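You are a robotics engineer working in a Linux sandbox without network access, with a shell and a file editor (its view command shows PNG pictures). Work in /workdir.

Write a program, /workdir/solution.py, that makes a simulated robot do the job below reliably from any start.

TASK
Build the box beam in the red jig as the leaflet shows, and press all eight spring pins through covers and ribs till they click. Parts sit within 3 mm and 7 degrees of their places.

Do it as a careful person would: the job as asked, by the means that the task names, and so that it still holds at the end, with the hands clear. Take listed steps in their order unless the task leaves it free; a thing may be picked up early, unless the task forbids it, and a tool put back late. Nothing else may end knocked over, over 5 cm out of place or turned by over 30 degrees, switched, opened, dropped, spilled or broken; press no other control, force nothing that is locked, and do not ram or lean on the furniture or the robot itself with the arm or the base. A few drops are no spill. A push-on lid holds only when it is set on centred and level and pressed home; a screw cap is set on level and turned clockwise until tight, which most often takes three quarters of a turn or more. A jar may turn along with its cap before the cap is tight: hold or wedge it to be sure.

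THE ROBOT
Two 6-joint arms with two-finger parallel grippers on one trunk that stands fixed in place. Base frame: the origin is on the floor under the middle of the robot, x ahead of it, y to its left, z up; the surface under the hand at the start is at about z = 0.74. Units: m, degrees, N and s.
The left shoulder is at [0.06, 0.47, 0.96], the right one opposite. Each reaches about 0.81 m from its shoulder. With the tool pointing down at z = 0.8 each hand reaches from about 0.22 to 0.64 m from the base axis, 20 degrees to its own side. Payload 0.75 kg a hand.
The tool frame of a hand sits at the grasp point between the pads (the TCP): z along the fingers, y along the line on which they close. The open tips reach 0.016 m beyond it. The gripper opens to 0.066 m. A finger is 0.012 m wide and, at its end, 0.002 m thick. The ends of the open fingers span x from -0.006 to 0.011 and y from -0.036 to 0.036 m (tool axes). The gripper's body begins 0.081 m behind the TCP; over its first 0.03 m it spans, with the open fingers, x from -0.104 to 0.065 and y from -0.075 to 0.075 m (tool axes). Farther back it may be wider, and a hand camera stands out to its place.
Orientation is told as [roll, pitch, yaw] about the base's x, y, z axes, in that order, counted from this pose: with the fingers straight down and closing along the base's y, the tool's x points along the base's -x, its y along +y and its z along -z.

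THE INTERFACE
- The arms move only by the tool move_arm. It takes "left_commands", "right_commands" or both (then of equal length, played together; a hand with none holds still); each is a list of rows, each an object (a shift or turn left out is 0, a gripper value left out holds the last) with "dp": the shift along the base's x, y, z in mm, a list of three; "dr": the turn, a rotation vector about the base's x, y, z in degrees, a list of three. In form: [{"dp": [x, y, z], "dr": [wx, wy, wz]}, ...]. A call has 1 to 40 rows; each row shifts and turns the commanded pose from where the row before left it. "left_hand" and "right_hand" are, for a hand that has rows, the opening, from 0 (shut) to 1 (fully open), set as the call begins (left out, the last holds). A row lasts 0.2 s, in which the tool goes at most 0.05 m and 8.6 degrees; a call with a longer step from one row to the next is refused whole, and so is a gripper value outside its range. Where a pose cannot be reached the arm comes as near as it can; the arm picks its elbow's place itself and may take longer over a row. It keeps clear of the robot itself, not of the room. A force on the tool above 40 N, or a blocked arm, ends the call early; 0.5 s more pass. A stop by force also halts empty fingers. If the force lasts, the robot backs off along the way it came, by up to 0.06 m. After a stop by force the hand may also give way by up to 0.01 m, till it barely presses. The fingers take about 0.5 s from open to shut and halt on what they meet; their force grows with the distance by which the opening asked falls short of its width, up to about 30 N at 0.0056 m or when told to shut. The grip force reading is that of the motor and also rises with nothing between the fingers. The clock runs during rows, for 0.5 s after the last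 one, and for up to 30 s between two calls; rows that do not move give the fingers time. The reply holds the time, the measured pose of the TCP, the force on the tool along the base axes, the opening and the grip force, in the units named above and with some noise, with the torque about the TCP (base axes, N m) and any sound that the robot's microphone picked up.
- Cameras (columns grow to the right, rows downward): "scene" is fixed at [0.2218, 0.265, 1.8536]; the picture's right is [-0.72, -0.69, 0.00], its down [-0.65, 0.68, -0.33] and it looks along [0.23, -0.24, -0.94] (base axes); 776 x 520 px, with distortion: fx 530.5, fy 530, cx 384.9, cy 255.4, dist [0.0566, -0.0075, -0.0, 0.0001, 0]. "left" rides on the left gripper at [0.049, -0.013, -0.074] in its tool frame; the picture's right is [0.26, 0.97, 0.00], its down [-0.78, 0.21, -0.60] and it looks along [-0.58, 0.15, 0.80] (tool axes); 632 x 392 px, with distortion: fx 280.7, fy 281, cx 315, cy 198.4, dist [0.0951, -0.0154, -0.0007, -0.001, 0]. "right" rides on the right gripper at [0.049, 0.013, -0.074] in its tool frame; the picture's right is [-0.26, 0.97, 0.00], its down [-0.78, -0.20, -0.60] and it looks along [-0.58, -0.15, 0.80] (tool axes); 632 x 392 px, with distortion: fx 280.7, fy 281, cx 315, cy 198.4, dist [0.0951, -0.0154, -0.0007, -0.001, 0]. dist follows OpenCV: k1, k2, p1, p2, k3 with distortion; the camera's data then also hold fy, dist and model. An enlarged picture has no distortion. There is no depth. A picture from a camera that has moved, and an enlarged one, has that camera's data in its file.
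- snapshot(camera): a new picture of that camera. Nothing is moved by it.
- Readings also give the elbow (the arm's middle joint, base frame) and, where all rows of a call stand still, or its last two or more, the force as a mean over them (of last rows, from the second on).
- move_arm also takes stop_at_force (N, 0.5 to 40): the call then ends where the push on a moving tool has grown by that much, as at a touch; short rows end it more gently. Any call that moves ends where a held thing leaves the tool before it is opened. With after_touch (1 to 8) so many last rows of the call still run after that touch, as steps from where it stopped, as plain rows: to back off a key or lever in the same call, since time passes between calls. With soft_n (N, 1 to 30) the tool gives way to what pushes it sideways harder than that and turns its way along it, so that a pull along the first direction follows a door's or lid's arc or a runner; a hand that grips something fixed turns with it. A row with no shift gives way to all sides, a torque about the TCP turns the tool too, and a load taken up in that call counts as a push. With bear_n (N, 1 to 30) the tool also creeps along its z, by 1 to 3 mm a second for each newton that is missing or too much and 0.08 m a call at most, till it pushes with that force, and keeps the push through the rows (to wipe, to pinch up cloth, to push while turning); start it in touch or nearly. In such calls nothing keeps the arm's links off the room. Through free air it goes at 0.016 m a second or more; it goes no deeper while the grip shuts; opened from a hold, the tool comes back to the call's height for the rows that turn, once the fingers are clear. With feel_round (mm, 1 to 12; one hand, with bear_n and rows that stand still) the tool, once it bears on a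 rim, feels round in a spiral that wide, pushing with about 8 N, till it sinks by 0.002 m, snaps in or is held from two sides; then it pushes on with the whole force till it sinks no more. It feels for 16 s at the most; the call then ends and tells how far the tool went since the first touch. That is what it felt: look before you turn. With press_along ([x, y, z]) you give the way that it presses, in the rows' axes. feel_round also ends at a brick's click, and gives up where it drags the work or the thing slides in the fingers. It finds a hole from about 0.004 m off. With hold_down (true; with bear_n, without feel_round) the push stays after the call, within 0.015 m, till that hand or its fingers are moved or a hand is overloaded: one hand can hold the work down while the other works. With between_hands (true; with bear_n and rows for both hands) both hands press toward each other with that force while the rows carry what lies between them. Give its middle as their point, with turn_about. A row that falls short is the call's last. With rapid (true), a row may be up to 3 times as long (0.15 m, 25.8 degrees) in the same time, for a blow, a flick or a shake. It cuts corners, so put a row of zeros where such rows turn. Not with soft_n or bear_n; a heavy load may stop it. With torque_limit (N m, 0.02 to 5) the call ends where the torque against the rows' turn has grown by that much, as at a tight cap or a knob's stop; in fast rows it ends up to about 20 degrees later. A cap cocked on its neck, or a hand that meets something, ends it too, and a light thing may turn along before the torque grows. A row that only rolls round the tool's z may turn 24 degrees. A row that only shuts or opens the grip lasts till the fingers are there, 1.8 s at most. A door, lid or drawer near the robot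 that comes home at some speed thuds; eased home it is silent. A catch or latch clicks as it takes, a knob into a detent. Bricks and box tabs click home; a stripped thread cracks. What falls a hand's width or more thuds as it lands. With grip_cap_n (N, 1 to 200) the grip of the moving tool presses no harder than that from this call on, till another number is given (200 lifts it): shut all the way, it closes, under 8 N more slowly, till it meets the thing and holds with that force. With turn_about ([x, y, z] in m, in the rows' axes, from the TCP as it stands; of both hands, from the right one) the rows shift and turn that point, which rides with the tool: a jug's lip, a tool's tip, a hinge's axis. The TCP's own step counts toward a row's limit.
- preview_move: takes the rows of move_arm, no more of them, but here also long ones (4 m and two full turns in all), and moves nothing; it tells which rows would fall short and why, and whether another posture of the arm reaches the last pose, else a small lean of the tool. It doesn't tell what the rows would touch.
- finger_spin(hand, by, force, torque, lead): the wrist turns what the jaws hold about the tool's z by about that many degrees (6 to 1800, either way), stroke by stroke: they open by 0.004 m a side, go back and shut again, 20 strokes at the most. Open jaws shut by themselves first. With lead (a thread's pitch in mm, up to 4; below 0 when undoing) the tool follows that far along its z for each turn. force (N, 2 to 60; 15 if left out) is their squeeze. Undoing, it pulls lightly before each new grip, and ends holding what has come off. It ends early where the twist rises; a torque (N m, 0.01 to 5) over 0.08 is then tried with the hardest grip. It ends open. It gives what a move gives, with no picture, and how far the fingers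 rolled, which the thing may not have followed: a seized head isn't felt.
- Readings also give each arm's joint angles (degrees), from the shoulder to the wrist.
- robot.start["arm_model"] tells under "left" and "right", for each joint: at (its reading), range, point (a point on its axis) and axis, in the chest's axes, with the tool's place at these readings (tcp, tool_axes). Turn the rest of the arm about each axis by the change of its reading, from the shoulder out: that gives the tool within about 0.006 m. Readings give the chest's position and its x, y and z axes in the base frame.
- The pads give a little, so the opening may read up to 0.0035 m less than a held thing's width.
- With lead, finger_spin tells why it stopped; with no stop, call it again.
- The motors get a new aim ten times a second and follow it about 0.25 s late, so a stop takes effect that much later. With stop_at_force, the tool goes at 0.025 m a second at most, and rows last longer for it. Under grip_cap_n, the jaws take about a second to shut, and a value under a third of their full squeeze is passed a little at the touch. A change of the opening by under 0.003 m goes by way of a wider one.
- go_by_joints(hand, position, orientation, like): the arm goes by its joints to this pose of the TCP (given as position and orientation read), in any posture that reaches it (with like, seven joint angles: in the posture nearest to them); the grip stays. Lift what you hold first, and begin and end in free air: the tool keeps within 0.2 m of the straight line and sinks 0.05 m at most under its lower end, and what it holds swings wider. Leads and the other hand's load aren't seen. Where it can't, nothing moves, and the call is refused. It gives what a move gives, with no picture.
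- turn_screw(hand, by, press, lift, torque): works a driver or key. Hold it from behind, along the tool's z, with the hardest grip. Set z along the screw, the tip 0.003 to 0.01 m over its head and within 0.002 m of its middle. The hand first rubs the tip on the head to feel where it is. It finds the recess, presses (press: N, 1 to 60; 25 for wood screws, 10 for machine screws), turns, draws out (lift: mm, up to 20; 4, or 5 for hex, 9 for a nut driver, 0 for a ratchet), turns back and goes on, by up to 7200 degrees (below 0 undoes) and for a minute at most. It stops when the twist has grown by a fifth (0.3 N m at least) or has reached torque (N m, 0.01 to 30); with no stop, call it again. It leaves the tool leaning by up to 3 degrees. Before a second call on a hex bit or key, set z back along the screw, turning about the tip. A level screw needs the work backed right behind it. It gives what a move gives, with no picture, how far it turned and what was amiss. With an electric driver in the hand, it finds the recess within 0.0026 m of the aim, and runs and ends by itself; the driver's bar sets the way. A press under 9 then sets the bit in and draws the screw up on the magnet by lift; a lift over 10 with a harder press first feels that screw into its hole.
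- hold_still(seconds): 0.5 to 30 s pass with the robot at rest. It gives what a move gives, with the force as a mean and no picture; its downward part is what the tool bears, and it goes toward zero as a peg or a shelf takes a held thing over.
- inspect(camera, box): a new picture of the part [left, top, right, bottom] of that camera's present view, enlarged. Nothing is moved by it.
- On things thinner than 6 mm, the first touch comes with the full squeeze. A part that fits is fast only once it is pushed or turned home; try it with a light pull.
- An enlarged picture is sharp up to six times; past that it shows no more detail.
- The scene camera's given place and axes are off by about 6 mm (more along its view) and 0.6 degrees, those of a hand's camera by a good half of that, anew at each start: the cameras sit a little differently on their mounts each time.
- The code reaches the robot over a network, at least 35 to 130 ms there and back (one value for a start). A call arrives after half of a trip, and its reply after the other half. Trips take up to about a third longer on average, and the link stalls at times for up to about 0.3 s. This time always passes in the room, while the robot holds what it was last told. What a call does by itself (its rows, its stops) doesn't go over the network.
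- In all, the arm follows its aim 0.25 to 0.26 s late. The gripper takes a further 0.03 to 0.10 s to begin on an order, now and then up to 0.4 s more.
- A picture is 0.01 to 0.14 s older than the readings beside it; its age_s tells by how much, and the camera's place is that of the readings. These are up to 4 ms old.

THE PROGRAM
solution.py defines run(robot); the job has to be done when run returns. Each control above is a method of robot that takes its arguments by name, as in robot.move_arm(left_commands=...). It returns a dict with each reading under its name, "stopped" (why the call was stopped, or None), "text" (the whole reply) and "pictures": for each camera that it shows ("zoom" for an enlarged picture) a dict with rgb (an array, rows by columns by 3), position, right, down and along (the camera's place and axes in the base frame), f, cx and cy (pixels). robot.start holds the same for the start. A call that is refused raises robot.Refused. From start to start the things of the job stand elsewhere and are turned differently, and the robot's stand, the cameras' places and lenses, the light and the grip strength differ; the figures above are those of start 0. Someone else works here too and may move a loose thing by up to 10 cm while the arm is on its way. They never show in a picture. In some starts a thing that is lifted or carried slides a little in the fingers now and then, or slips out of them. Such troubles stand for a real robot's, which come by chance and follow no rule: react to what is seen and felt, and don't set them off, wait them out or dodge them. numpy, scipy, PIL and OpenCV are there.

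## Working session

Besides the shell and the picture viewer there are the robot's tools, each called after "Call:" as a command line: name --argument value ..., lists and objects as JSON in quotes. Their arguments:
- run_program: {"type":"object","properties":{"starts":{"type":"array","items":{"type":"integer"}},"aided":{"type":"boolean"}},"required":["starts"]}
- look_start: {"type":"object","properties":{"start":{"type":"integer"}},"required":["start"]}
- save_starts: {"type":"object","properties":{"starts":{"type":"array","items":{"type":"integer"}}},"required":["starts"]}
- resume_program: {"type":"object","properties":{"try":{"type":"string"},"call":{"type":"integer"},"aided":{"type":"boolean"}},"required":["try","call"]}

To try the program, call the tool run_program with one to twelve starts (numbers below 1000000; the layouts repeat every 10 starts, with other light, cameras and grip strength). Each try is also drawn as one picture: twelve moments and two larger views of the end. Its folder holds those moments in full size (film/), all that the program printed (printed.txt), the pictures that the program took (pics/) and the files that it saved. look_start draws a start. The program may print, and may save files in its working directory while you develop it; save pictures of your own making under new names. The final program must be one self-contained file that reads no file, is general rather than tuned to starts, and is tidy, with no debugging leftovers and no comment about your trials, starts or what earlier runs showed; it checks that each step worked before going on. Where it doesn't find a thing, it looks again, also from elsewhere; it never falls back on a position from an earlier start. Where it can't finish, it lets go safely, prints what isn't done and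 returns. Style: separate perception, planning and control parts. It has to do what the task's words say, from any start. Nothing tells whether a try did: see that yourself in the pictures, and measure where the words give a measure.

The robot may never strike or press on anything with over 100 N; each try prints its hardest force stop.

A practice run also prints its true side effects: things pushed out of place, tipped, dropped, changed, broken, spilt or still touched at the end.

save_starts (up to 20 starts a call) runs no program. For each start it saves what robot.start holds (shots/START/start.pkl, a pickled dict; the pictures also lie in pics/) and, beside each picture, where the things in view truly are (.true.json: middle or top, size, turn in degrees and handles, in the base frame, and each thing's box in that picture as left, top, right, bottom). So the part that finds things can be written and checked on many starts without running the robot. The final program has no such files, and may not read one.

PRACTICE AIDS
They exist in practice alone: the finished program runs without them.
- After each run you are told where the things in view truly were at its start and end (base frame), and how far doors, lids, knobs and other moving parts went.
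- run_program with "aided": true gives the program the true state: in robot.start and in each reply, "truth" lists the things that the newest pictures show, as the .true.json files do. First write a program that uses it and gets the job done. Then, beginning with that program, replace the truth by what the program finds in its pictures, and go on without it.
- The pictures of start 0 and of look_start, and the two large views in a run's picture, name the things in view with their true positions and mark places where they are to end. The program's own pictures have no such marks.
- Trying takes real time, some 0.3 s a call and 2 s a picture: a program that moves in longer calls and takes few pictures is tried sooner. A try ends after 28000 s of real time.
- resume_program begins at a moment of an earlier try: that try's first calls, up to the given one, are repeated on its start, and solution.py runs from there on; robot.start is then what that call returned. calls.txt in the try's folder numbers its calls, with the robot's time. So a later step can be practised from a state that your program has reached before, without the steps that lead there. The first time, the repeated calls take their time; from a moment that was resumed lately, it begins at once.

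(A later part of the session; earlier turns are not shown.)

```bash
cd /workdir && cat src/d_kinematics.py src/e_planning.py
```

```text
# ======================================================================================
# PLANNING: the arms' kinematics
# ======================================================================================

USED_JOINTS = [0, 1, 3, 4, 5, 6]


def about_y(degrees):
    c, s = np.cos(np.radians(degrees)), np.sin(np.radians(degrees))
    return np.array([[c, 0, s], [0, 1, 0], [-s, 0, c]])


def about_z(degrees):
    c, s = np.cos(np.radians(degrees)), np.sin(np.radians(degrees))
    return np.array([[c, -s, 0], [s, c, 0], [0, 0, 1]])


def read_pose(reply, side):
    rotation = Rotation.from_euler("xyz", reply[f"{side}_orientation"], degrees=True).as_matrix()
    return pose(1000 * np.array(reply[f"{side}_position"]), rotation @ POINTING_DOWN)


class Linkage:
    """An arm as its readings describe it: waist, shoulder, elbow and a wrist of three joints."""

    def __init__(self, model, chest):
        points = 1000 * (np.array(model["point"]) + chest)
        self.shoulder, self.sense = points[1], model["axis"][0][2]
        upper = points[3] - points[1]
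        self.upper, self.fore = np.linalg.norm(upper), np.linalg.norm(points[5] - points[3])
        self.hand = np.linalg.norm(1000 * (np.array(model["tcp"]) + chest) - points[5])
        self.crook = np.degrees(np.arctan2(upper @ np.cross(model["axis"][1], Z), upper[2])) - model["at"][1]
        self.limits = np.array(model["range"])[USED_JOINTS]

    def chain(self, q):
        """The tool's pose, and a point on each joint's axis with that axis."""
        waist = about_z(self.sense * q[0])
        elbow = self.shoulder + self.upper * waist @ about_y(q[1] + self.crook)[:, 2]
        forearm = waist @ about_y(q[1] + q[2]) @ about_z(self.sense * q[3])
        wrist = elbow + self.fore * forearm[:, 2]
        tool = forearm @ about_y(q[4]) @ about_z(self.sense * q[5])
        points = np.array([self.shoulder, self.shoulder, elbow, wrist, wrist, wrist])
        axes = np.array([self.sense * Z, waist[:, 1], waist[:, 1],
                         self.sense * forearm[:, 2], forearm[:, 1], self.sense * tool[:, 2]])
        return pose(wrist + self.hand * tool[:, 2], tool), points, axes

    def tool(self, q):
        return self.chain(q)[0]

    def jacobian(self, q):
        """The tool's nudge for one degree of each joint."""
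        tool, points, axes = self.chain(q)
        return np.vstack([np.cross(axes, tool[:3, 3] - points).T * (np.pi / 180), axes.T])

    def solve(self, tools, near=None):
        """Joint angles for tool poses, with the elbow up and the wrist bent down; out of reach, at full stretch."""
        reach = tools[..., :3, 3] - self.hand * tools[..., :3, 2] - self.shoulder
        cosine = ((reach ** 2).sum(-1) - self.upper ** 2 - self.fore ** 2) / (2 * self.upper * self.fore)
        bend, bearing = np.arccos(np.clip(cosine, -1, 1)), np.arctan2(reach[..., 1], reach[..., 0])
        lean = (np.arctan2(np.hypot(reach[..., 0], reach[..., 1]), reach[..., 2])
                - np.arctan2(self.fore * np.sin(bend), self.upper + self.fore * np.cos(bend)))
        cb, sb, cp, sp = (f(a)[..., None] for a in (bearing, lean + bend) for f in (np.cos, np.sin))
        out = cb * tools[..., 0, :3] + sb * tools[..., 1, :3]
        across = cb * tools[..., 1, :3] - sb * tools[..., 0, :3]
        under, along = cp * out - sp * tools[..., 2, :3], sp * out + cp * tools[..., 2, :3]
        q = np.degrees(np.stack([self.sense * bearing, lean, bend, self.sense * np.arctan2(across[..., 2], under[..., 2]),
                                 np.arccos(np.clip(along[..., 2], -1, 1)),
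                                 self.sense * np.arctan2(along[..., 1], -along[..., 0])], -1))
        q += [0, -self.crook, self.crook, 0, 0, 0]
        if near is not None:
            q[..., 5] += 360 * np.round((near[5] - q[..., 5]) / 360)
        return q

    def blend(self, q, tool):
        """Joint angles from their coarse readings and the finer reading of the tool's pose."""
        weights = 1 / np.array([0.1, 0.1, 0.1, 0.05, 0.05, 0.05])
        rows = np.vstack([self.jacobian(q) * weights[:, None], np.eye(6) / 0.1])
        return q + np.linalg.lstsq(rows, np.r_[gap(self.tool(q), tool) * weights, np.zeros(6)], rcond=None)[0]

    def loads(self, q):
        """Roughly the torque of the arm's own weight about each joint (N m)."""
        tool, points, axes = self.chain(q)
        lumps = [(8.0, points[2], 1), (5.0, points[3], 2), (7.0, (points[3] + tool[:3, 3]) / 2, 5)]
        return sum(weight * (np.cross(at - points, -Z) * axes).sum(1) * (np.arange(6) <= last)
                   for weight, at, last in lumps) / 1000



class ArmModel:
    """An arm as it truly stands: its joints' zero points are off, and so is its camera's place beside the fingers."""

    ERRORS = [1.5, 1.0, 1.0, 3.0, 2.0, 3.0, 2.0, 2.0, 2.0, 0.4, 0.4, 0.4]

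    def __init__(self, start, side):
        self.side = side
        self.linkage = Linkage(start["arm_model"][side], start["chest position"])
        self.told_fingers = inverse(told_camera(start["pictures"][side])) @ read_pose(start, side)
        self.fingers = self.told_fingers
        self.errors = np.zeros(12)

    def tool(self, q, errors=None):
        errors = self.errors if errors is None else errors
        return self.linkage.tool(q + errors[:6]) @ nudged(np.eye(4), errors[6:])

    def camera(self, q, errors=None):
        return self.tool(q, errors) @ inverse(self.fingers)

    def joints(self, tools, near=None):
        q = self.linkage.solve(tools @ inverse(nudged(np.eye(4), self.errors[6:]))) - self.errors[:6]
        q[..., 5] = (q[..., 5] + 180) % 360 - 180
        if near is not None:
            q[..., 5] += 360 * np.round((near[5] - q[..., 5]) / 360)
        return q

    def strain(self, q):
        """A cost for postures near full stretch, near a straight wrist or near a joint's end; infinite past them."""
        bend, wrist = q[..., 2] - self.linkage.crook, q[..., 4]
        cost = (np.maximum(50 - bend, 0) / 18) ** 2 + (np.maximum(42 - wrist, 0) / 16) ** 2
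        cost += (np.maximum(np.abs(q[..., 5]) - 160, 0) / 10) ** 2 + (np.maximum(np.abs(q[..., 3]) - 70, 0) / 30) ** 2
        inside = ((q > self.linkage.limits[:, 0] + 3) & (q < self.linkage.limits[:, 1] - 3)).all(-1)
        return np.where(inside & (bend > 17) & (wrist > 13) & (np.abs(q[..., 3]) < 120), cost, np.inf)


class Calibration:
    """Finds both arms' errors and the jig's pose from the hand cameras' sightings of the jig and of the fingers."""

    def __init__(self, models, jig):
        self.models, self.sightings, self.finger_fits = models, [], {model: [] for model in models}
        self.prior = np.r_[np.zeros(24), jig[:2, 3], yaw_of(jig)]
        self.prior_doubt = np.r_[ArmModel.ERRORS, ArmModel.ERRORS, 15, 15, 1.0]
        self.terms, self.spread = self.prior.copy(), np.diag(self.prior_doubt ** 2)

    def jig(self, terms=None):
        x, y, yaw = (self.terms if terms is None else terms)[24:]
        return level_pose((x, y, TABLE), yaw)

    def _misfit(self, model, q, seen):
        """How far a pose seen from the camera is off the jig's, and how that changes with the terms."""
        first = 12 * self.models.index(model)

        def misfit(terms):
            return gap(self.jig(terms), model.camera(q, terms[first:first + 12]) @ seen)

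        now = misfit(self.terms)
        return now, np.column_stack([(misfit(self.terms + step) - now) / 0.01 for step in 0.01 * np.eye(27)])

    def expected_doubt(self, model, q):
        change = self._misfit(model, q, inverse(model.camera(q)) @ self.jig())[1]
        return change @ self.spread @ change.T + doubt(1.0, 0.3)

    def see_fingers(self, model, fit):
        """Takes a fit of the fingers, made in the camera's own frame."""
        fits = self.finger_fits[model]
        fits.append(fit)
        weights = [np.linalg.inv(f.spread + doubt(0.1, 0.05)) for f in fits]
        pull = sum(weight @ gap(model.told_fingers, f.at) for weight, f in zip(weights, fits))
        model.fingers = nudged(model.told_fingers, np.linalg.solve(sum(weights), pull))

    def see_jig(self, model, q, seen, spread):
        """Takes the jig's pose in the camera's frame, and solves for all terms anew; odd sightings count for less."""
        self.sightings.append((model, q, seen, np.linalg.inv(spread + doubt(0.35, 0.12))))
        for round_ in range(5):
            normal = np.diag(self.prior_doubt ** -2.0)
            pull = normal @ (self.prior - self.terms)
            for *sighting, weight in self.sightings:
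                misfit, change = self._misfit(*sighting)
                weight = weight / (1 + (misfit @ weight @ misfit / 40) * (round_ > 1))
                normal += change.T @ weight @ change
                pull -= change.T @ weight @ misfit
            self.spread = np.linalg.inv(normal)
            self.terms = self.terms + self.spread @ pull
        for model, errors in zip(self.models, self.terms[:24].reshape(2, 12)):
            model.errors = errors


# ======================================================================================
# PLANNING: room for the hand, grasps, and ways from a part's place to its goal
# ======================================================================================

FULL_OPENING = 66.0
PLATFORM = box_shape((-200, -620, 700), (190, 620, 835))
FREE_HEIGHT = TABLE + 100
HOVER = 35.0


@functools.lru_cache(maxsize=None)
def hand_shape(opening, side):
    """The room that a hand takes, in the tool's frame; all but the fingers have some to spare."""
    shape, half = Shape(), opening / 2
    sections = [(16, -3, 8, 0, 2.2), (-34, -19, 19, 3, 21), (-45, -22, 27, 3, 23), (-76, -27, 27, 3, 26)]
    for sign in (1, -1):
        rings = [[(x, sign * (half + y), z) for x, y in rectangle(*sides)] for z, *sides in sections]
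        shape.solids += [np.vstack(rings[:2]), np.vstack(rings[1:])]
    camera = -13 if side == "left" else 13
    for low, high in (((-32, -78, -110), (27, 78, -73)), ((-118, -28, -143), (-55, 28, -87)),
                      ((20, camera - 17, -100), (68, camera + 17, -66)), ((-58, -36, -235), (40, 36, -106))):
        shape.solid(rectangle(low[0], high[0], low[1], high[1]), 2, low[2], high[2])
    return shape


def depth_in(planes, points):
    """The least distance of the points from the convex solids; below zero inside."""
    if not len(planes) or not len(points):
        return np.inf
    return float((planes[..., :3] @ points.T.astype(np.float32) + planes[..., 3:]).max(1).min())


class Room:
    """What a hand may run into above the table: some shapes, each a (shape, pose)."""

    def __init__(self, things):
        self.things = [(shape, at, inverse(at), carry(at, shape.corners())) for shape, at in things]
        self.low = np.array([corners.min(0) for *_, corners in self.things]).reshape(-1, 3)
        self.high = np.array([corners.max(0) for *_, corners in self.things]).reshape(-1, 3)

    def clearance(self, shape, at, enough=8.0):
        """How far a shape stays from everything, up to enough."""
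        solids = [carry(at, solid) for solid in shape.solids]
        corners, back = np.vstack(solids), inverse(at)
        low, high = (np.array([extreme(solid, 0) for solid in solids]) for extreme in (np.min, np.max))
        meets = ((low[:, None] < self.high + enough) & (high[:, None] > self.low - enough)).all(2)
        least = enough
        for index in np.flatnonzero(meets.any(0)):
            other, there, from_there, _ = self.things[index]
            least = min(least, depth_in(other.planes(), carry(from_there, corners)),
                        depth_in(shape.planes()[meets[:, index]], carry(back @ there, other.ridges())))
        return least


def raised(model, tool, points, height):
    """The tool lifted till these points of it are at that height, and drawn in as far as the reach asks."""
    tool = shifted(tool, max(height - carry(tool, points)[:, 2].min(), 0) * Z)
    inward = unit((model.linkage.shoulder - tool[:3, 3] + model.linkage.hand * tool[:3, 2]) * [1, 1, 0])
    for _ in range(40):
        if model.joints(tool)[2] > model.linkage.crook + 19:
            break
        tool = shifted(tool, 4 * inward)
    return tool


def straight(model, start, end, near):
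    steps = int(np.linalg.norm(gap(start, end)) / 30) + 1
    return [model.joints(nudged(start, gap(start, end) * k / steps), near) for k in range(1, steps + 1)]


def plan_path(model, q, goal, carried, room):
    """Joint angles that lead up, over the things and down to the goal. Carried: the (shape, pose) on the tool."""
    points = np.vstack([carry(at, shape.corners()) for shape, at in carried])
    start, end = model.tool(q), model.joints(goal)
    trials = []
    for height, draw in itertools.product((0, 30, 70, 130), (0, 60, 140)):
        ups = [raised(model, tool, points, FREE_HEIGHT + height) for tool in (start, goal)]
        ins = [shifted(up, draw * unit((model.linkage.shoulder - up[:3, 3]) * [1, 1, 0])) for up in ups]
        first, last = model.joints(ins[0], q), model.joints(ins[1], end)
        between = [model.tool(step) for step in np.linspace(first, last, int(np.abs(last - first).max() / 12) + 3)]
        least = min(min(carry(tool, points)[:, 2].min() - FREE_HEIGHT + 20 for tool in between),
                    min(room.clearance(shape, tool @ at, 25) - 15 for tool in between[1:-1] for shape, at in carried))
        path = straight(model, start, ups[0], q) + [first, last, model.joints(ups[1], end)]
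        trials.append((least, path + straight(model, ups[1], goal, end)))
        if least > 9:
            break
    return max(trials, key=lambda trial: trial[0])[1]


def viewpoint(model, target, distance, tilt, swing, roll):
    """A tool pose whose camera faces the target. The tool tilts away from the shoulder, swung aside, and is rolled."""
    away = target - model.linkage.shoulder
    rotation = about_z(np.degrees(np.arctan2(away[1], away[0])) + swing) @ about_y(-tilt) @ POINTING_DOWN @ about_z(roll)
    camera = pose(rotation=rotation) @ inverse(model.fingers)
    tool = pose(target - distance * camera[:3, 2] - camera[:3, 3], rotation)
    return raised(model, tool, hand_shape(FULL_OPENING, model.side).corners(), FREE_HEIGHT)


class Grasp:
    """A pinch of a part: the tool's pose in the part's frame, the pinched point and the width between the pads.

    A grasp that isn't fine only serves to move the part to another place on the table.
    """

    def __init__(self, tool, point, width, cost=0.0, fine=True):
        self.tool, self.point, self.width, self.cost, self.fine = tool, np.array(point, float), width, cost, fine


TILTS = (0, 15, -15, 25, -25, 32, -32, 37, -37, 42, -42, 47, -47, 52, -52, 58, -58)


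def fan(points, closing, up, width, floor, fine=True):
    """Pinches at some (point, cost), from above and tilted about the closing line, with the camera on either side.

    The fingers pass the point as far as they can while their lowest corner sinks no more than floor below it.
    """
    grasps = []
    for (point, cost), tilt, flip in itertools.product(points, TILTS, (1, -1)):
        toward, slope = -turn(tilt * closing) @ up, np.radians(abs(tilt))
        across = np.cross(flip * closing, toward)
        depth = min((floor - 5.5 * np.sin(slope)) / np.cos(slope), 8.0)
        tool = pose(point + (depth - 16) * toward - 2.5 * across, np.c_[across, flip * closing, toward])
        grasps.append(Grasp(tool, point, width, cost, fine))
    return grasps


GRASPS = {
    CHANNEL: fan([((x, 0, 30), (x / 18) ** 2) for x in (0, 12, -12, 25, -25, 38, -38)], Y, Z, 54, 12),
    RIB: fan([((0, y, 34), (y / 14) ** 2) for y in (0, 8, -8, 15, -15)], X, Z, 18, 9)
    + fan([((-8, 0, 34), 3)], Y, Z, 60, 9, fine=False),
    BAFFLE: fan([((0, y, z), (y / 25) ** 2 + (z < 55) * 0.2) for y in (0, 10, -10, 19, -19) for z in (57, 46)], X, Z, 2, 8),
    COVER: fan([((x, 0, 11), (x / 28) ** 2) for x in (0, 15, -15, 30, -30, 45, -45)], Y, Z, 15, 7),
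    PIN: fan([((0, 0, 29), 0), ((0, 0, 23), 0.3)], Y, -X, 12, 5.4)
    + fan([((0, 0, 22.5), 5)], Z, -X, 45, 4.4, fine=False),
}
SKEWS = {RIB: (15, 30), COVER: (12, 24, 36), PIN: (12, 24, 36, 48, 58)}


class Reach:
    """What each grasp of a part costs one arm at each of some poses. Crowding is looked into only when asked.

    With skews there is one pose, and the hand comes turned about the upright by each of these angles;
    the closing fingers then turn the part square.
    """

    def __init__(self, model, kind, grasps, poses, room, spares, rise=HOVER, skews=(0,)):
        self.model, self.kind, self.grasps, self.room, self.spares = model, kind, grasps, room, spares
        self.poses, self.skews = np.repeat(poses, len(skews), 0), np.tile(skews, len(poses))
        self.tools = self.poses[:, None] @ np.array([grasp.tool for grasp in grasps])
        pivots = carry(poses[0], [grasp.point for grasp in grasps])
        for place in np.flatnonzero(self.skews):
            self.tools[place] = [pose(pivot, about_z(self.skews[place])) @ shifted(tool, -pivot)
                                 for pivot, tool in zip(pivots, self.tools[place])]
        lifted = self.tools.copy()
        lifted[..., 2, 3] += rise
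        self.cost = (model.strain(model.joints(self.tools)) + model.strain(model.joints(lifted))) / 2
        self.cost += ((self.skews != 0) + (self.skews / 22) ** 2)[:, None]
        self.cost += (np.maximum(np.degrees(np.arccos(-self.tools[..., 2, 2].clip(-1, 1))) - 52, 0) / 8) ** 2
        corners = hand_shape(grasps[0].width, model.side).corners()
        self.cost[(self.tools[..., 2, :3] @ corners.T).min(-1) + self.tools[..., 2, 3] < TABLE + 0.3] = np.inf
        self.own = np.array([grasp.cost for grasp in grasps])
        self.openings = {}

    def only_fine(self):
        return np.where([grasp.fine for grasp in self.grasps], 0, np.inf)

    def check(self, place, index):
        """Adds the cost of crowding and picks the opening; tells whether that had been done before."""
        if (place, index) in self.openings:
            return True
        own, tool, choices = Room([(self.kind.shape, self.poses[place])]), self.tools[place, index], []
        for rank, spare in enumerate(self.spares if not self.skews[place] else (26, 38, 54)):
            opening = min(self.grasps[index].width + spare, FULL_OPENING)
            hand, least = hand_shape(opening, self.model.side), 5.0
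            for rise in (0, 10, 24):
                least = min(least, self.room.clearance(hand, shifted(tool, rise * Z), 5.0))
                if least < 0.2 or own.clearance(hand, shifted(tool, rise * Z), 3.0) < (3 if self.skews[place] else 0.8):
                    break
            else:
                choices.append((0.3 * rank + ((5 - least) / 3) ** 2, opening))
                if least >= 5:
                    break
        if choices and self.skews[place]:
            squared = tool @ inverse(self.grasps[index].tool)
            choices = choices if self.room.clearance(self.kind.shape, squared, 1.0) > 0 else []
        crowding, self.openings[place, index] = min(choices, default=(np.inf, None))
        self.cost[place, index] += crowding
        return False

    def check_best(self, index):
        return self.check(self.cost[:, index].argmin(), index)


class Move:
    """One carry of a part: who takes it and how, and where it goes: to its goal, onto the table, or to the other hand."""

    def __init__(self, cost, source, index, destination, final=False, taker=None):
        place = source.cost[:, index].argmin()
        self.cost, self.side, self.grasp = cost, source.model.side, source.grasps[index]
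        self.approach = inverse(source.poses[place]) @ source.tools[place, index]
        self.opening, self.destination, self.final, self.taker = source.openings[place, index], destination, final, taker

    def rank(self):
        return self.cost - 2.5 * self.final


def direct_move(source, goal):
    while True:
        total = source.cost.min(0) + goal.cost.min(0) + source.own + source.only_fine()
        total += np.where(source.skews[source.cost.argmin(0)] != 0, 3, 0)
        index = total.argmin()
        if not np.isfinite(total[index]):
            return None
        if source.check_best(index) and goal.check_best(index):
            return Move(total[index], source, index, goal.poses[goal.cost[:, index].argmin()], final=True)


def staged_move(source, put, take, goal, spot_costs, limit):
    """Sets the part down where an arm can take it again in a grasp that suits the goal."""
    while True:
        taking, ending = source.cost.min(0) + source.own / 2, goal.cost.min(0) + goal.own + goal.only_fine()
        first, second = taking + put.cost, take.cost + ending
        total = first.min(1) + second.min(1) + spot_costs
        spot = total.argmin()
        if not total[spot] < limit:
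            return None
        one, two = first[spot].argmin(), second[spot].argmin()
        if source.check_best(one) and goal.check_best(two) and put.check(spot, one) and take.check(spot, two):
            return Move(total[spot], source, one, put.poses[spot])


def handed_move(source, give, take, goal, limit):
    """Holds the part out so that the other hand can take it in a grasp that suits the goal."""
    meeting = np.full((len(give.grasps), len(take.grasps)), np.inf)
    for giving, taking in zip(give.cost, take.cost):
        meeting = np.minimum(meeting, giving[:, None] + taking)
    meeting[give.tools[0, :, :3, 2] @ take.tools[0, :, :3, 2].T > 0.3] = np.inf
    tried = set()
    while True:
        total = meeting + (source.cost.min(0) + source.own / 2)[:, None] + goal.cost.min(0) + goal.own + goal.only_fine()
        one, two = np.unravel_index(total.argmin(), total.shape)
        if not total[one, two] < limit:
            return None
        if not (source.check_best(one) and goal.check_best(two)):
            continue
        spot = (give.cost[:, one] + take.cost[:, two]).argmin()
        opening = min(take.grasps[two].width + 16, FULL_OPENING)
        if (one, two) in tried:
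            taking = Reach(take.model, take.kind, [take.grasps[two]], [take.poses[spot]], take.room, (16,))
            taking.openings[0, 0] = opening
            return Move(total[one, two], source, one, give.poses[spot], taker=Move(0, taking, 0, None))
        giver = Room([(hand_shape(min(give.grasps[one].width + 16, FULL_OPENING), give.model.side), give.tools[spot, one])])
        hand = hand_shape(opening, take.model.side)
        least = min(giver.clearance(hand, shifted(take.tools[spot, two], rise * Z), 12) for rise in (0, 15, -15, 35, -35))
        meeting[one, two] += ((12 - least) / 6) ** 2 if least > 5 else np.inf
        tried.add((one, two))


def table_spots(kind, room, table_edge):
    """Poses in which a part can be set down on free table, and a cost for being near other things."""
    radius = np.linalg.norm(carry(kind.rests[0], kind.shape.corners())[:, :2], axis=1).max()
    places = np.array([(x, y) for x in np.arange(table_edge + radius + 15, 520, 22) for y in range(-396, 397, 22)])
    free = np.full(len(places), 200.0)
    for shape, _, _, corners in room.things:
        if shape is not PLATFORM:
            outline = cv2.convexHull(corners[:, :2].astype(np.float32))
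            free = np.minimum(free, [-cv2.pointPolygonTest(outline, tuple(place), True) for place in places])
    costs = (np.maximum(radius + 45 - free, 0) / 30) ** 2 + (places[:, 0] < table_edge + radius + 30) * 0.2
    chosen = []
    for k in np.argsort(costs + np.abs(places[:, 1]) / 300):
        if free[k] > 0.7 * radius + 12 and all(np.linalg.norm(places[k] - places[j]) > 30 for j in chosen):
            chosen.append(k)
    spots = [(level_pose((*places[k], TABLE), yaw) @ kind.rests[0], costs[k], free[k] > radius + 10)
             for k in chosen[:36] for yaw in range(0, 360 // len(kind.twins), 18)]
    spots = [(at, cost) for at, cost, roomy in spots if roomy or room.clearance(kind.shape, at, 10) >= 10]
    return [at for at, _ in spots], np.array([cost for _, cost in spots])


class Goal:
    """A part's place in the beam: the poses that fill it, and how far above them the part first meets the rest."""

    def __init__(self, kind, in_channel, rise):
        self.kind, self.in_channel, self.rise = kind, in_channel, rise

    def poses(self, channel):
        turns = [level_pose((0, 0, 0), yaw) for yaw in range(0, 360, 12)] if self.kind is PIN else self.kind.twins
        return [channel @ self.in_channel @ twin for twin in turns]


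class Planner:
    """Finds the first carry of the cheapest way that takes a part to its goal."""

    def __init__(self, models, goal, channel, room, table_edge, later_room=None):
        self.models, self.goal, self.kind, self.room, self.table_edge = models, goal, goal.kind, room, table_edge
        self.poses, self.later_room = goal.poses(channel), later_room or room
        self.ends = [self.end(model, GRASPS[self.kind]) for model in models]

    def end(self, model, grasps):
        return Reach(model, self.kind, grasps, self.poses, self.later_room, (4,), self.goal.rise + 12)

    def sources(self, at):
        skews = [0] + [sign * skew for skew in SKEWS.get(self.kind, ()) for sign in (1, -1)]
        return [Reach(model, self.kind, GRASPS[self.kind], [at], self.room, (20, 12, 7), skews=skews) for model in self.models]

    def from_table(self, at, direct=True):
        sources = self.sources(at)
        return self.best(sources, list(filter(None, map(direct_move, sources, self.ends))) if direct else [])

    def from_hand(self, model, grasp, direct=True):
        source = Reach(model, self.kind, [grasp], self.poses[:1], self.room, (4,))
        source.cost[:], source.openings[0, 0] = 0, None
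        move = direct and direct_move(source, self.end(model, [grasp]))
        return move if move and move.cost < 8 else self.best([source], [move] if move else [])

    def best(self, sources, moves):
        def limit():
            return min([move.rank() for move in moves], default=60)

        if limit() > 0.3:
            if self.kind is BAFFLE:
                poses = [pose((x, y, 890), about_z(yaw)) for x in (330, 400) for y in (-60, 0, 60) for yaw in range(0, 360, 30)]
                room, later_room = Room([]), Room([])
            else:
                room, later_room = self.room, self.later_room
                poses, costs = table_spots(self.kind, later_room, self.table_edge)
            ends = [(Reach(end.model, self.kind, end.grasps, poses, later_room, (20,)), end)
                    for end in self.ends if poses and np.isfinite(end.cost).any()]
            for source in sources:
                if not (ends and np.isfinite(source.cost).any()):
                    continue
                put = Reach(source.model, self.kind, source.grasps, poses, room, (20,))
                for take, end in ends:
                    if self.kind is not BAFFLE:
                        moves += filter(None, [staged_move(source, put, take, end, costs, limit())])
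                    elif take.model is not source.model:
                        moves += filter(None, [handed_move(source, put, take, end, limit())])
        return min(moves, key=Move.rank, default=None)
```

```bash
cd /workdir && cat src/f_arm.py src/g_cell.py; cat dev/vis.py dev/offline.py dev/build.py dev/mont.py; cat /tmp/p.py /tmp/t1.py
```

```text
# ======================================================================================
# CONTROL: the arms
# ======================================================================================


class Slack:
    """How far each joint trails its aim: a sag by gravity, and a play by friction. Learnt on the way."""

    def __init__(self):
        sag_per_load = [0, -0.145, -0.16, -0.3, -0.4, 0]
        play = [0.16, 0.35, 0.25, 0.12, 0.22, 0.12]
        play_per_load = [0, 0.06, 0.04, 0, 0, 0]
        self.terms = np.column_stack([sag_per_load, play, play_per_load, np.zeros(6), np.zeros(6)])
        self.doubts = np.array([np.diag([b, 0.15, d, 0.2, 0.05]) ** 2
                                for b, d in zip([0, .06, .12, .3, .3, 0], [0, .03, .04, .1, .1, 0])])

    @staticmethod
    def _features(load, sense):
        return np.column_stack([load, sense, sense * np.abs(load), np.ones(6), sense])

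    def lag(self, load, sense):
        return (self.terms * self._features(load, sense)).sum(1)

    def forget(self, distance):
        """Far from where they were learnt, the local terms count for less."""
        self.doubts[:, 3, 3] += min(distance / 200, 1) * 0.15 ** 2 + 0.01 ** 2
        self.doubts[:, 4, 4] += min(distance / 200, 1) * 0.05 ** 2 + 0.01 ** 2

    def learn(self, load, sense, lag, slid, noise):
        """A joint that slid shows its lag; one that stuck shows only that the lag is no smaller."""
        features = self._features(load, sense)
        surprise = lag - self.lag(load, sense)
        for joint in np.flatnonzero(slid | (surprise * sense > 0)):
            lever = self.doubts[joint] @ features[joint]
            gain = lever / (lever @ features[joint] + noise ** 2)
            self.terms[joint] += gain * surprise[joint]
            self.doubts[joint] -= np.outer(gain, lever)


class Setback(Exception):
    """A step did not work out; the message says what was seen or felt."""


class Arm:
    """Moves one arm to true poses, making up for its errors, its sag and its play."""

    def __init__(self, robot, side):
        self.robot, self.side = robot, side
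        self.model, self.slack = ArmModel(robot.start, side), Slack()
        self.linkage = self.model.linkage
        self.take(robot.start)
        self.command, self.aim, self.astray = self.read, self.q, True
        self.opening, self.load, self.parked = FULL_OPENING, None, False

    @property
    def tool(self):
        return self.model.tool(self.q)

    @property
    def width(self):
        return 1000 * float(self.reading("grip_width"))

    def reading(self, name):
        return np.array(self.reply[f"{self.side}_{name}"], float)

    def take(self, reply):
        self.reply, self.read = reply, read_pose(reply, self.side)
        self.q = self.linkage.blend(self.reading("joint angles")[USED_JOINTS], self.read)

    def look(self, box=None):
        """A picture of the hand's camera, placed by the arm's model, in which the fingers count as a screen."""
        reply = self.robot.snapshot(camera=self.side) if box is None else self.robot.inspect(camera=self.side, box=box)
        picture = reply["pictures"][self.side if box is None else "zoom"]
        self.read = told_camera(picture) @ self.model.told_fingers
        self.q = self.linkage.blend(self.q, self.read)
        view = View(picture, self.model.camera(self.q))
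        view.screens = [(fingers_shape(self.width), self.tool)]
        return view

    def anchor(self):
        """Gives the robot an absolute command near the present pose, so that the commanded pose is known."""
        wanted = self.linkage.tool(self.q + self.slack.lag(self.linkage.loads(self.q), np.zeros(6)))
        place = wanted[:3, 3].round()
        angles = Rotation.from_matrix(wanted[:3, :3] @ POINTING_DOWN).as_euler("xyz", degrees=True).round()
        self.take(self.robot.go_by_joints(hand=self.side, position=(place / 1000).tolist(), orientation=angles.tolist(),
                                          like=np.insert(self.q, 2, 0).round(1).tolist()))
        self.command = pose(place, Rotation.from_euler("xyz", angles, degrees=True).as_matrix() @ POINTING_DOWN)
        self.aim, self.astray = self.linkage.solve(self.command, self.q), False

    def send(self, commands, opening=None, **options):
        """Sends the commanded pose through these poses. The robot rounds each row's shift to tenths."""
        rows = []
        for command in commands:
            whole = gap(self.command, command)
            parts = int(max(np.linalg.norm(whole[:3]) / 48, np.linalg.norm(whole[3:]) / 8.3)) + 1
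            for _ in range(parts):
                rows.append(np.r_[(whole[:3] / parts).round(1), (whole[3:] / parts).round(2)])
                self.command = nudged(self.command, rows[-1])
        if opening is not None and opening != self.opening:
            self.opening, options[f"{self.side}_hand"] = opening, min(opening / FULL_OPENING, 1.0)
        self.aim, self.parked, before = self.linkage.solve(self.command, self.aim), False, self.read
        for first in range(0, len(rows), 40):
            listed = [{"dp": row[:3].tolist(), "dr": row[3:].tolist()} for row in rows[first:first + 40]]
            self.take(self.robot.move_arm(**{f"{self.side}_commands": listed}, **options))
            if self.reply["stopped"]:
                self.command, self.aim, self.astray = self.read, self.q, True
                raise Setback(f"the {self.side} arm was stopped: {self.reply['stopped']}")
        self.slack.forget(np.linalg.norm(gap(before, self.read) * [1, 1, 1, 3, 3, 3]))

    def grip(self, opening, **options):
        self.send([self.command], opening, **options)

    def travel(self, goal, room, opening=None):
        """Goes over the things to a tool pose."""
        carried = [(hand_shape(max(self.width, opening or 0) // 4 * 4 + 4, self.side), np.eye(4))]
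        if self.load:
            carried.append((self.load.kind.shape, self.load.in_hand))
        if self.astray:
            self.anchor()
        self.sweep(plan_path(self.model, self.q, goal, carried, room), opening=opening)

    def park(self, room):
        """Swings the arm out to its side, clear of the work and of the scene camera's view."""
        if not self.parked:
            outward = 1 if self.side == "left" else -1
            self.travel(pose(self.linkage.shoulder + (70, 250 * outward, 60), about_z(75 * outward) @ POINTING_DOWN), room)
            self.parked = True

    def sweep(self, path, free=True, **options):
        """Takes the joints through the path's angles, to within a millimetre or two at the tool."""
        begin = passed = self.q
        aims, sense = [self.aim], np.zeros(6)
        for q in path:
            moving = np.abs(q - passed) > 0.03
            turned = moving & (np.sign(q - passed) != sense)
            sense, begin = np.where(turned, np.sign(q - passed), sense), np.where(turned, passed, begin)
            if turned.any():
                aims.append(np.where(moving, passed + self.slack.lag(self.linkage.loads(passed), sense), aims[-1]))
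            aim = np.where(moving, q + self.slack.lag(self.linkage.loads(q), sense), aims[-1])
            step = np.abs(aim - aims[-1])
            aims += list(np.linspace(aims[-1], aim, int(max(step @ [10, 10, 9, 3.5, 3.5, 0] / 60, step.sum() / 12)) + 2)[1:])
            passed = np.where(moving, q, passed)
        self.send([self.linkage.tool(aim) for aim in aims[1:] + aims[-1:]], **options)
        if free:
            self.slack.learn(self.linkage.loads(self.q), sense, self.aim - self.q, (self.q - begin) * sense > 0.2, 0.2)

    def nudge(self, shift, free=True, **options):
        """Shifts the tool finely. The command isn't turned, since small turns make the wrist jitter."""
        shift = self.linkage.tool(self.model.joints(shifted(self.tool, shift)))[:3, 3] - self.linkage.tool(self.q)[:3, 3]
        length = np.linalg.norm(shift)
        parts = [1 - rest / length for rest in (22, 12, 6, 2.2) if rest < length - 1.5] + [1]
        q, aim, command, commands, sense = self.q, self.aim, self.command, [], np.zeros(6)
        begin, start = self.q, self.linkage.tool(self.q)[:3, 3]
        for part in parts:
            load = self.linkage.loads(q)
            upper = np.maximum(self.slack.lag(load, np.ones(6)), aim - q)
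            lower = np.minimum(self.slack.lag(load, -np.ones(6)), aim - q)
            moves, steers = self.linkage.jacobian(q)[:3], np.linalg.inv(self.linkage.jacobian(aim))[:, :3]
            wanted = start + part * shift - self.linkage.tool(q)[:3, 3]
            step = wanted.copy()
            for _ in range(40):
                lag = aim + steers @ step - q
                step += 0.6 * (wanted - moves @ (lag - np.clip(lag, lower, upper)))
                step = wanted + np.clip(step - wanted, [-5, -5, -22], [5, 5, 22])
            if part == 1 and np.linalg.norm(step) < 2:
                commands.append(shifted(command, step + 2.2 * Z))
            command = shifted(command, step)
            commands.append(command)
            aim = self.linkage.solve(command, aim)
            slid = aim - q - np.clip(aim - q, lower, upper)
            turned = (np.abs(slid) > 0.01) & (np.sign(slid) != sense)
            sense, begin = np.where(turned, np.sign(slid), sense), np.where(turned, q, begin)
            q = q + slid
        self.send(commands, **options)
        if free:
            sense = np.where(np.abs(self.q - begin) > 0.1, np.sign(self.q - begin), sense)
            self.slack.learn(self.linkage.loads(self.q), sense, self.aim - self.q, (self.q - begin) * sense > 0.1, 0.06)


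# ======================================================================================
# CONTROL: what is known of the table, and how the robot looks for it
# ======================================================================================

SURVEYED = np.array([200, -680]), np.array([900, 680])


class Thing:
    """A thing on the bench. It is loose on the table, held, set in the beam, or fixed."""

    def __init__(self, kind, at, state="loose"):
        self.kind, self.at, self.state = kind, at, state
        self.in_hand, self.failures = None, 0


class Bench:
    """The two arms, the cameras, and the things that they have found."""

    def __init__(self, robot):
        self.robot = robot
        self.arms = [Arm(robot, "left"), Arm(robot, "right")]
        self.things, self.table_edge = [], 290.0
        self.scene = View(robot.start["pictures"]["scene"])

    def of(self, kind, state=None):
        return [thing for thing in self.things if thing.kind is kind and state in (None, thing.state)]

    def shapes(self, *left_out):
        return [(thing.kind.shape, thing.at) for thing in self.things if thing not in left_out and thing.state != "held"]

    def room(self, *left_out):
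        return Room(self.shapes(*left_out) + [(PLATFORM, np.eye(4))])

    def scene_views(self, low, high):
        """Enlarged pictures of the scene camera that cover a patch of the table."""
        grid = np.stack(np.meshgrid(*(np.arange(a, b, 20.0) for a, b in zip(low, high)), [TABLE]), -1).reshape(-1, 3)
        pixels = self.scene.project(grid)
        pixels = pixels[self.scene.shows(pixels)]
        distance = np.linalg.norm(np.median(grid, axis=0) - self.scene.camera[:3, 3])
        size = self.scene.size * min(0.8 * self.scene.f / distance, 1.0)
        views = []
        while len(pixels):
            corner = np.clip(pixels[pixels[:, 0].argmin()] - 20, 0, None)
            corner[1] = pixels[pixels[:, 0] < corner[0] + size[0] - 20, 1].min() - 20
            corner = np.clip(corner, 0, self.scene.size - size)
            box = np.r_[corner, corner + size].astype(int).tolist()
            views.append(View(self.robot.inspect(camera="scene", box=box)["pictures"]["zoom"], self.scene.camera))
            inner = np.where(corner > 0, corner + 8, -1), np.where(corner + size < self.scene.size - 1, corner + size - 8, 1e4)
            pixels = pixels[~((pixels > inner[0]) & (pixels < inner[1])).all(1)]
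        return views

    def calibrate(self, jig):
        """Each hand looks at the jig and at its own fingers from several sides. Gives the jig's true pose."""
        calibration = Calibration([arm.model for arm in self.arms], jig)
        for arm in self.arms:
            outward = 1 if arm.side == "left" else -1
            for tilt, swing, roll, opening in ((5, 0, 0, 66), (25, -40, -60, 50), (35, 0, -150, 66),
                                               (45, 25, 120, 36), (20, 45, 70, 66), (30, -35, 150, 50)):
                target = calibration.jig()[:3, 3] + 50 * outward * Y
                tool = viewpoint(arm.model, target, 230, tilt, outward * swing, outward * roll)
                arm.travel(tool, self.room(), opening)
                view = arm.look()
                camera, view.camera, view.screens = view.camera, np.eye(4), []
                fit = fit_shape([view], fingers_shape(arm.width), arm.model.told_fingers, doubt(4.5, 0.35))
                if fit.support > 0.5:
                    calibration.see_fingers(arm.model, fit)
                view.camera, view.screens = arm.model.camera(arm.q), [(fingers_shape(arm.width), arm.tool)]
                fit = fit_shape([view], JIG.shape, calibration.jig(), calibration.expected_doubt(arm.model, arm.q), tries=10)
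                if fit.support > 0.5:
                    calibration.see_jig(arm.model, arm.q, inverse(view.camera) @ fit.at, fit.spread)
            arm.park(self.room())
        return calibration.jig()

    def take_stock(self):
        """Finds the jig, calibrates arms and scene camera on it, and finds everything else."""
        for arm in self.arms:
            arm.park(self.room())
        views = self.scene_views(*SURVEYED)
        top = top_view(views, *SURVEYED, 0.8)
        masks = colour_masks(top)
        self.add_leaflet(top, masks)
        fits = find_resting(top, masks["red"] & ~self.covered(top), JIG)
        if not fits:
            raise Setback("the jig is not to be seen")
        seen = fit_shape([top], JIG.shape, fits[0].at, doubt((8, 8, 12), (0.1, 0.1, 1))).at
        jig = self.calibrate(fits[0].at)
        self.scene.camera = shifted(self.scene.camera, (TABLE - seen[2, 3]) * Z)
        self.scene.camera = jig @ inverse(level_pose((*seen[:2, 3], TABLE), yaw_of(seen))) @ self.scene.camera
        for view in views:
            view.camera = self.scene.camera
        self.things = []
        self.first_survey(top_view(views, *SURVEYED, 0.8), jig)

    def add_leaflet(self, top, masks):
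        leaflet = find_leaflet(top, masks)
        if leaflet is not None:
            self.things.append(Thing(LEAFLET, leaflet, "fixed"))

    def covered(self, view, *kinds):
        """The pixels that known things of these kinds take up; with none named, all but the jig, which others may lie on."""
        taken = np.zeros(view.seen.shape, bool)
        for thing in self.things:
            if (thing.kind in kinds if kinds else thing.kind is not JIG) and thing.state != "held":
                rim = 7 if thing.state == "fixed" else 1
                taken |= cv2.dilate(silhouette(view, thing.kind.shape, thing.at), np.ones((rim, rim))) > 0
        return taken

    def first_survey(self, top, jig):
        masks = colour_masks(top)
        self.table_edge = find_table_edge(top)
        self.add_leaflet(top, masks)
        self.things.append(Thing(JIG, jig, "fixed"))
        for fit in find_resting(top, masks["white"] & ~self.covered(top), PIN_STAND)[:1]:
            self.things.append(Thing(PIN_STAND, fit.at, "fixed"))
        for fit in find_resting(top, masks["plain"] & ~self.covered(top), FULL_RACK)[:1]:
            self.things += [Thing(RACK, fit.at, "fixed")] + [Thing(BAFFLE, fit.at @ slot) for slot in RACK_SLOTS]
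        for kind in (CHANNEL, RIB, COVER, PIN):
            mask = masks[kind.colour] if kind is PIN else masks[kind.colour] & ~self.covered(top)
            fits = find_resting(top, mask & ~self.covered(top, LEAFLET), kind, kind.rests[:1], self.shapes())
            self.things += [Thing(kind, kind.tidy(fit.at)) for fit in fits[:kind.count]]
import sys,pickle,time,glob
sys.path[:0]=['/workdir/dev']
exec(''.join(open(p).read() for p in sorted(glob.glob('/workdir/src/*.py'))))
from mont import montage
np.set_printoptions(precision=2,suppress=True,linewidth=170)
def overlay(view,items,scale=1,img=None):
    im=cv2.resize(view.rgb[:,:,::-1],None,fx=scale,fy=scale,interpolation=cv2.INTER_CUBIC).copy() if img is None else img
    for shape,at,*rest in items:
        t=Trace(view,shape,at,rest[0] if rest else (),count=2000)
        if not len(t.points): continue
        px,n,_=t.linearise(at); off,st=t.match(px,n,1.5)
        for p,o,s in zip(px,off,st):
            c=(0,255,0) if s>0.3 and abs(o)<1.3 else (0,0,255)
            q=((p+0.5)*scale-0.5).round().astype(int); im[q[1],q[0]]=c
            if scale>1: im[q[1]:q[1]+2,q[0]:q[0]+2]=c
    return im
def load(run,zoom=True):
    L=pickle.load(open(f'/workdir/runs/{run}/log.pkl','rb'))
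    return [l for l in L if l[0]=='pic' and (not zoom or 'dist' not in l[3])]
from vis import *
def bench(k,run='016'):
    o=pickle.load(open(f'/workdir/runs/{run}_start{k}/log.pkl','rb'))
    class R: start=o['start']
    b=Bench(R)
    for a,e,f in zip(b.arms,o['errors'],o['fingers']): a.model.errors=e; a.model.fingers=f
    rgb,f,m,cam,seen=o['top']; top=View(dict(rgb=rgb,f=f,cx=m[0],cy=m[1]),cam); top.seen=seen
    b.first_survey(top,o['jig'])
    return b,top,o
KINDS={k.name:k for k in (JIG,LEAFLET,RACK,PIN_STAND,CHANNEL,RIB,BAFFLE,COVER,PIN)}
def quick(k,run='016'):
    o=pickle.load(open(f'/workdir/runs/{run}_start{k}/log.pkl','rb'))
    class R: start=o['start']
    b=Bench(R)
    for a,e,f in zip(b.arms,o['errors'],o['fingers']): a.model.errors=e; a.model.fingers=f
    T,b.table_edge=pickle.load(open(f'/workdir/dev/things{k}.pkl','rb'))
    b.things=[Thing(KINDS[n],at,s) for n,at,s in T]
    return b
import sys,glob
parts=sorted(glob.glob('/workdir/src/*.py'))
s=''.join(open(p).read() for p in parts)
for tail in sys.argv[1:]: s+='\n\n'+open(tail).read()
open('/workdir/solution.py','w').write(s)
compile(s,'solution.py','exec'); print(len(s.splitlines()),'lines')
import sys,cv2,numpy as np,os
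def montage(ims,cols,out='/tmp/m.png',size=None,labels=None):
    size=size or (ims[0].shape[1],ims[0].shape[0])
    ims=[cv2.resize(i,size,interpolation=cv2.INTER_AREA) if (i.shape[1],i.shape[0])!=size else i.copy() for i in ims]
    if labels:
        for i,l in zip(ims,labels): cv2.putText(i,str(l),(4,14),0,0.45,(0,255,255),1,cv2.LINE_AA)
    while len(ims)%cols: ims.append(np.zeros_like(ims[0]))
    cv2.imwrite(out,np.vstack([np.hstack(ims[i:i+cols]) for i in range(0,len(ims),cols)]))
if __name__=='__main__':
    cols=int(sys.argv[1]); out=sys.argv[2]; fs=sys.argv[3:]
    montage([cv2.imread(f) for f in fs],cols,out,labels=[os.path.basename(f) for f in fs])
import sys; sys.path.insert(0,'/workdir/dev')
from offline import *
def desc(m,at,ap=True):
    t=at@(m.approach if ap else m.grasp.tool)
    return '%s t%.0f%s o%.0f w%.0f sk%.0f'%(m.side[0],angle_between(t[:3,2],-Z),'H' if t[2,0]>0 else 'L',m.opening,m.grasp.width,np.linalg.norm(gap(m.approach,m.grasp.tool)[3:]))
GOALS=[Goal(CHANNEL,np.eye(4),13)]+[Goal(RIB,level_pose((x,0,2),yaw),44) for x,yaw in((33,0),(95,180),(-33,180),(-95,0))]
GOALS+=[Goal(BAFFLE,pose((x,0,2)),44) for x in (128,0,-128)]+[Goal(COVER,pose((x,0,40)),28) for x in(64,-64)]
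GOALS+=[Goal(PIN,pose((s*x,y,35)),7) for s in(1,-1) for x in (94,34) for y in(-16.5,16.5)]
for k in map(int,sys.argv[1:]):
    b=quick(k); C=b.of(JIG)[0].at@pose((0,0,10)); models=[a.model for a in b.arms]
    print('layout',k)
    for th in b.things:
        if th.state!='loose' or th.kind in(CHANNEL,BAFFLE): continue
        g=[g for g in GOALS if g.kind is th.kind][0]; n=GOALS.index(g)
        built=[(x.kind.shape,C@x.in_channel) for x in GOALS[:n+1] if x is not g]
        fixed=[(t.kind.shape,t.at) for t in b.things if t.state=='fixed']+[(PLATFORM,np.eye(4))]
        def pickcost(room):
            best=np.inf
            for s in Planner(models,g,C,room,b.table_edge).sources(th.at):
                while True:
                    tot=s.cost.min(0)+s.own/2; i=tot.argmin()
                    if not np.isfinite(tot[i]): break
                    if s.check_best(i):
                        if tot[i]<best: best=tot[i]; d=desc(Move(0,s,i,None),th.at)
                        break
            return '%.1f %s'%(best,d) if np.isfinite(best) else 'NONE',best
        t0=time.time(); late,c=pickcost(Room(fixed+built))
        if c>2: print('  %.1fs %s (%.0f,%.0f) late: %s | now: %s | alone: %s'%(time.time()-t0,th.kind.name,*th.kind.middle(th.at)[:2],late,pickcost(b.room(th))[0],pickcost(Room(fixed))[0]))
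import pickle,time,traceback
np.set_printoptions(precision=2,suppress=True,linewidth=170)
def run(robot):
    out={}
    fs=Bench.first_survey
    def f(self,top,jig):
        out.update(top=(top.rgb,top.f,top.middle,top.camera,top.seen),jig=jig); fs(self,top,jig)
    Bench.first_survey=f
    try:
        b=Bench(robot); b.take_stock()
        out.update(start={k:v for k,v in robot.start.items()},errors=[a.model.errors for a in b.arms],fingers=[a.model.fingers for a in b.arms])
        print(b.table_edge)
        for t in b.things: print(t.kind.name,t.kind.middle(t.at),'%.1f'%yaw_of(t.at))
    except Exception: traceback.print_exc(file=__import__('sys').stdout)
    finally: pickle.dump(out,open('log.pkl','wb')); print('\n'*3000)
```

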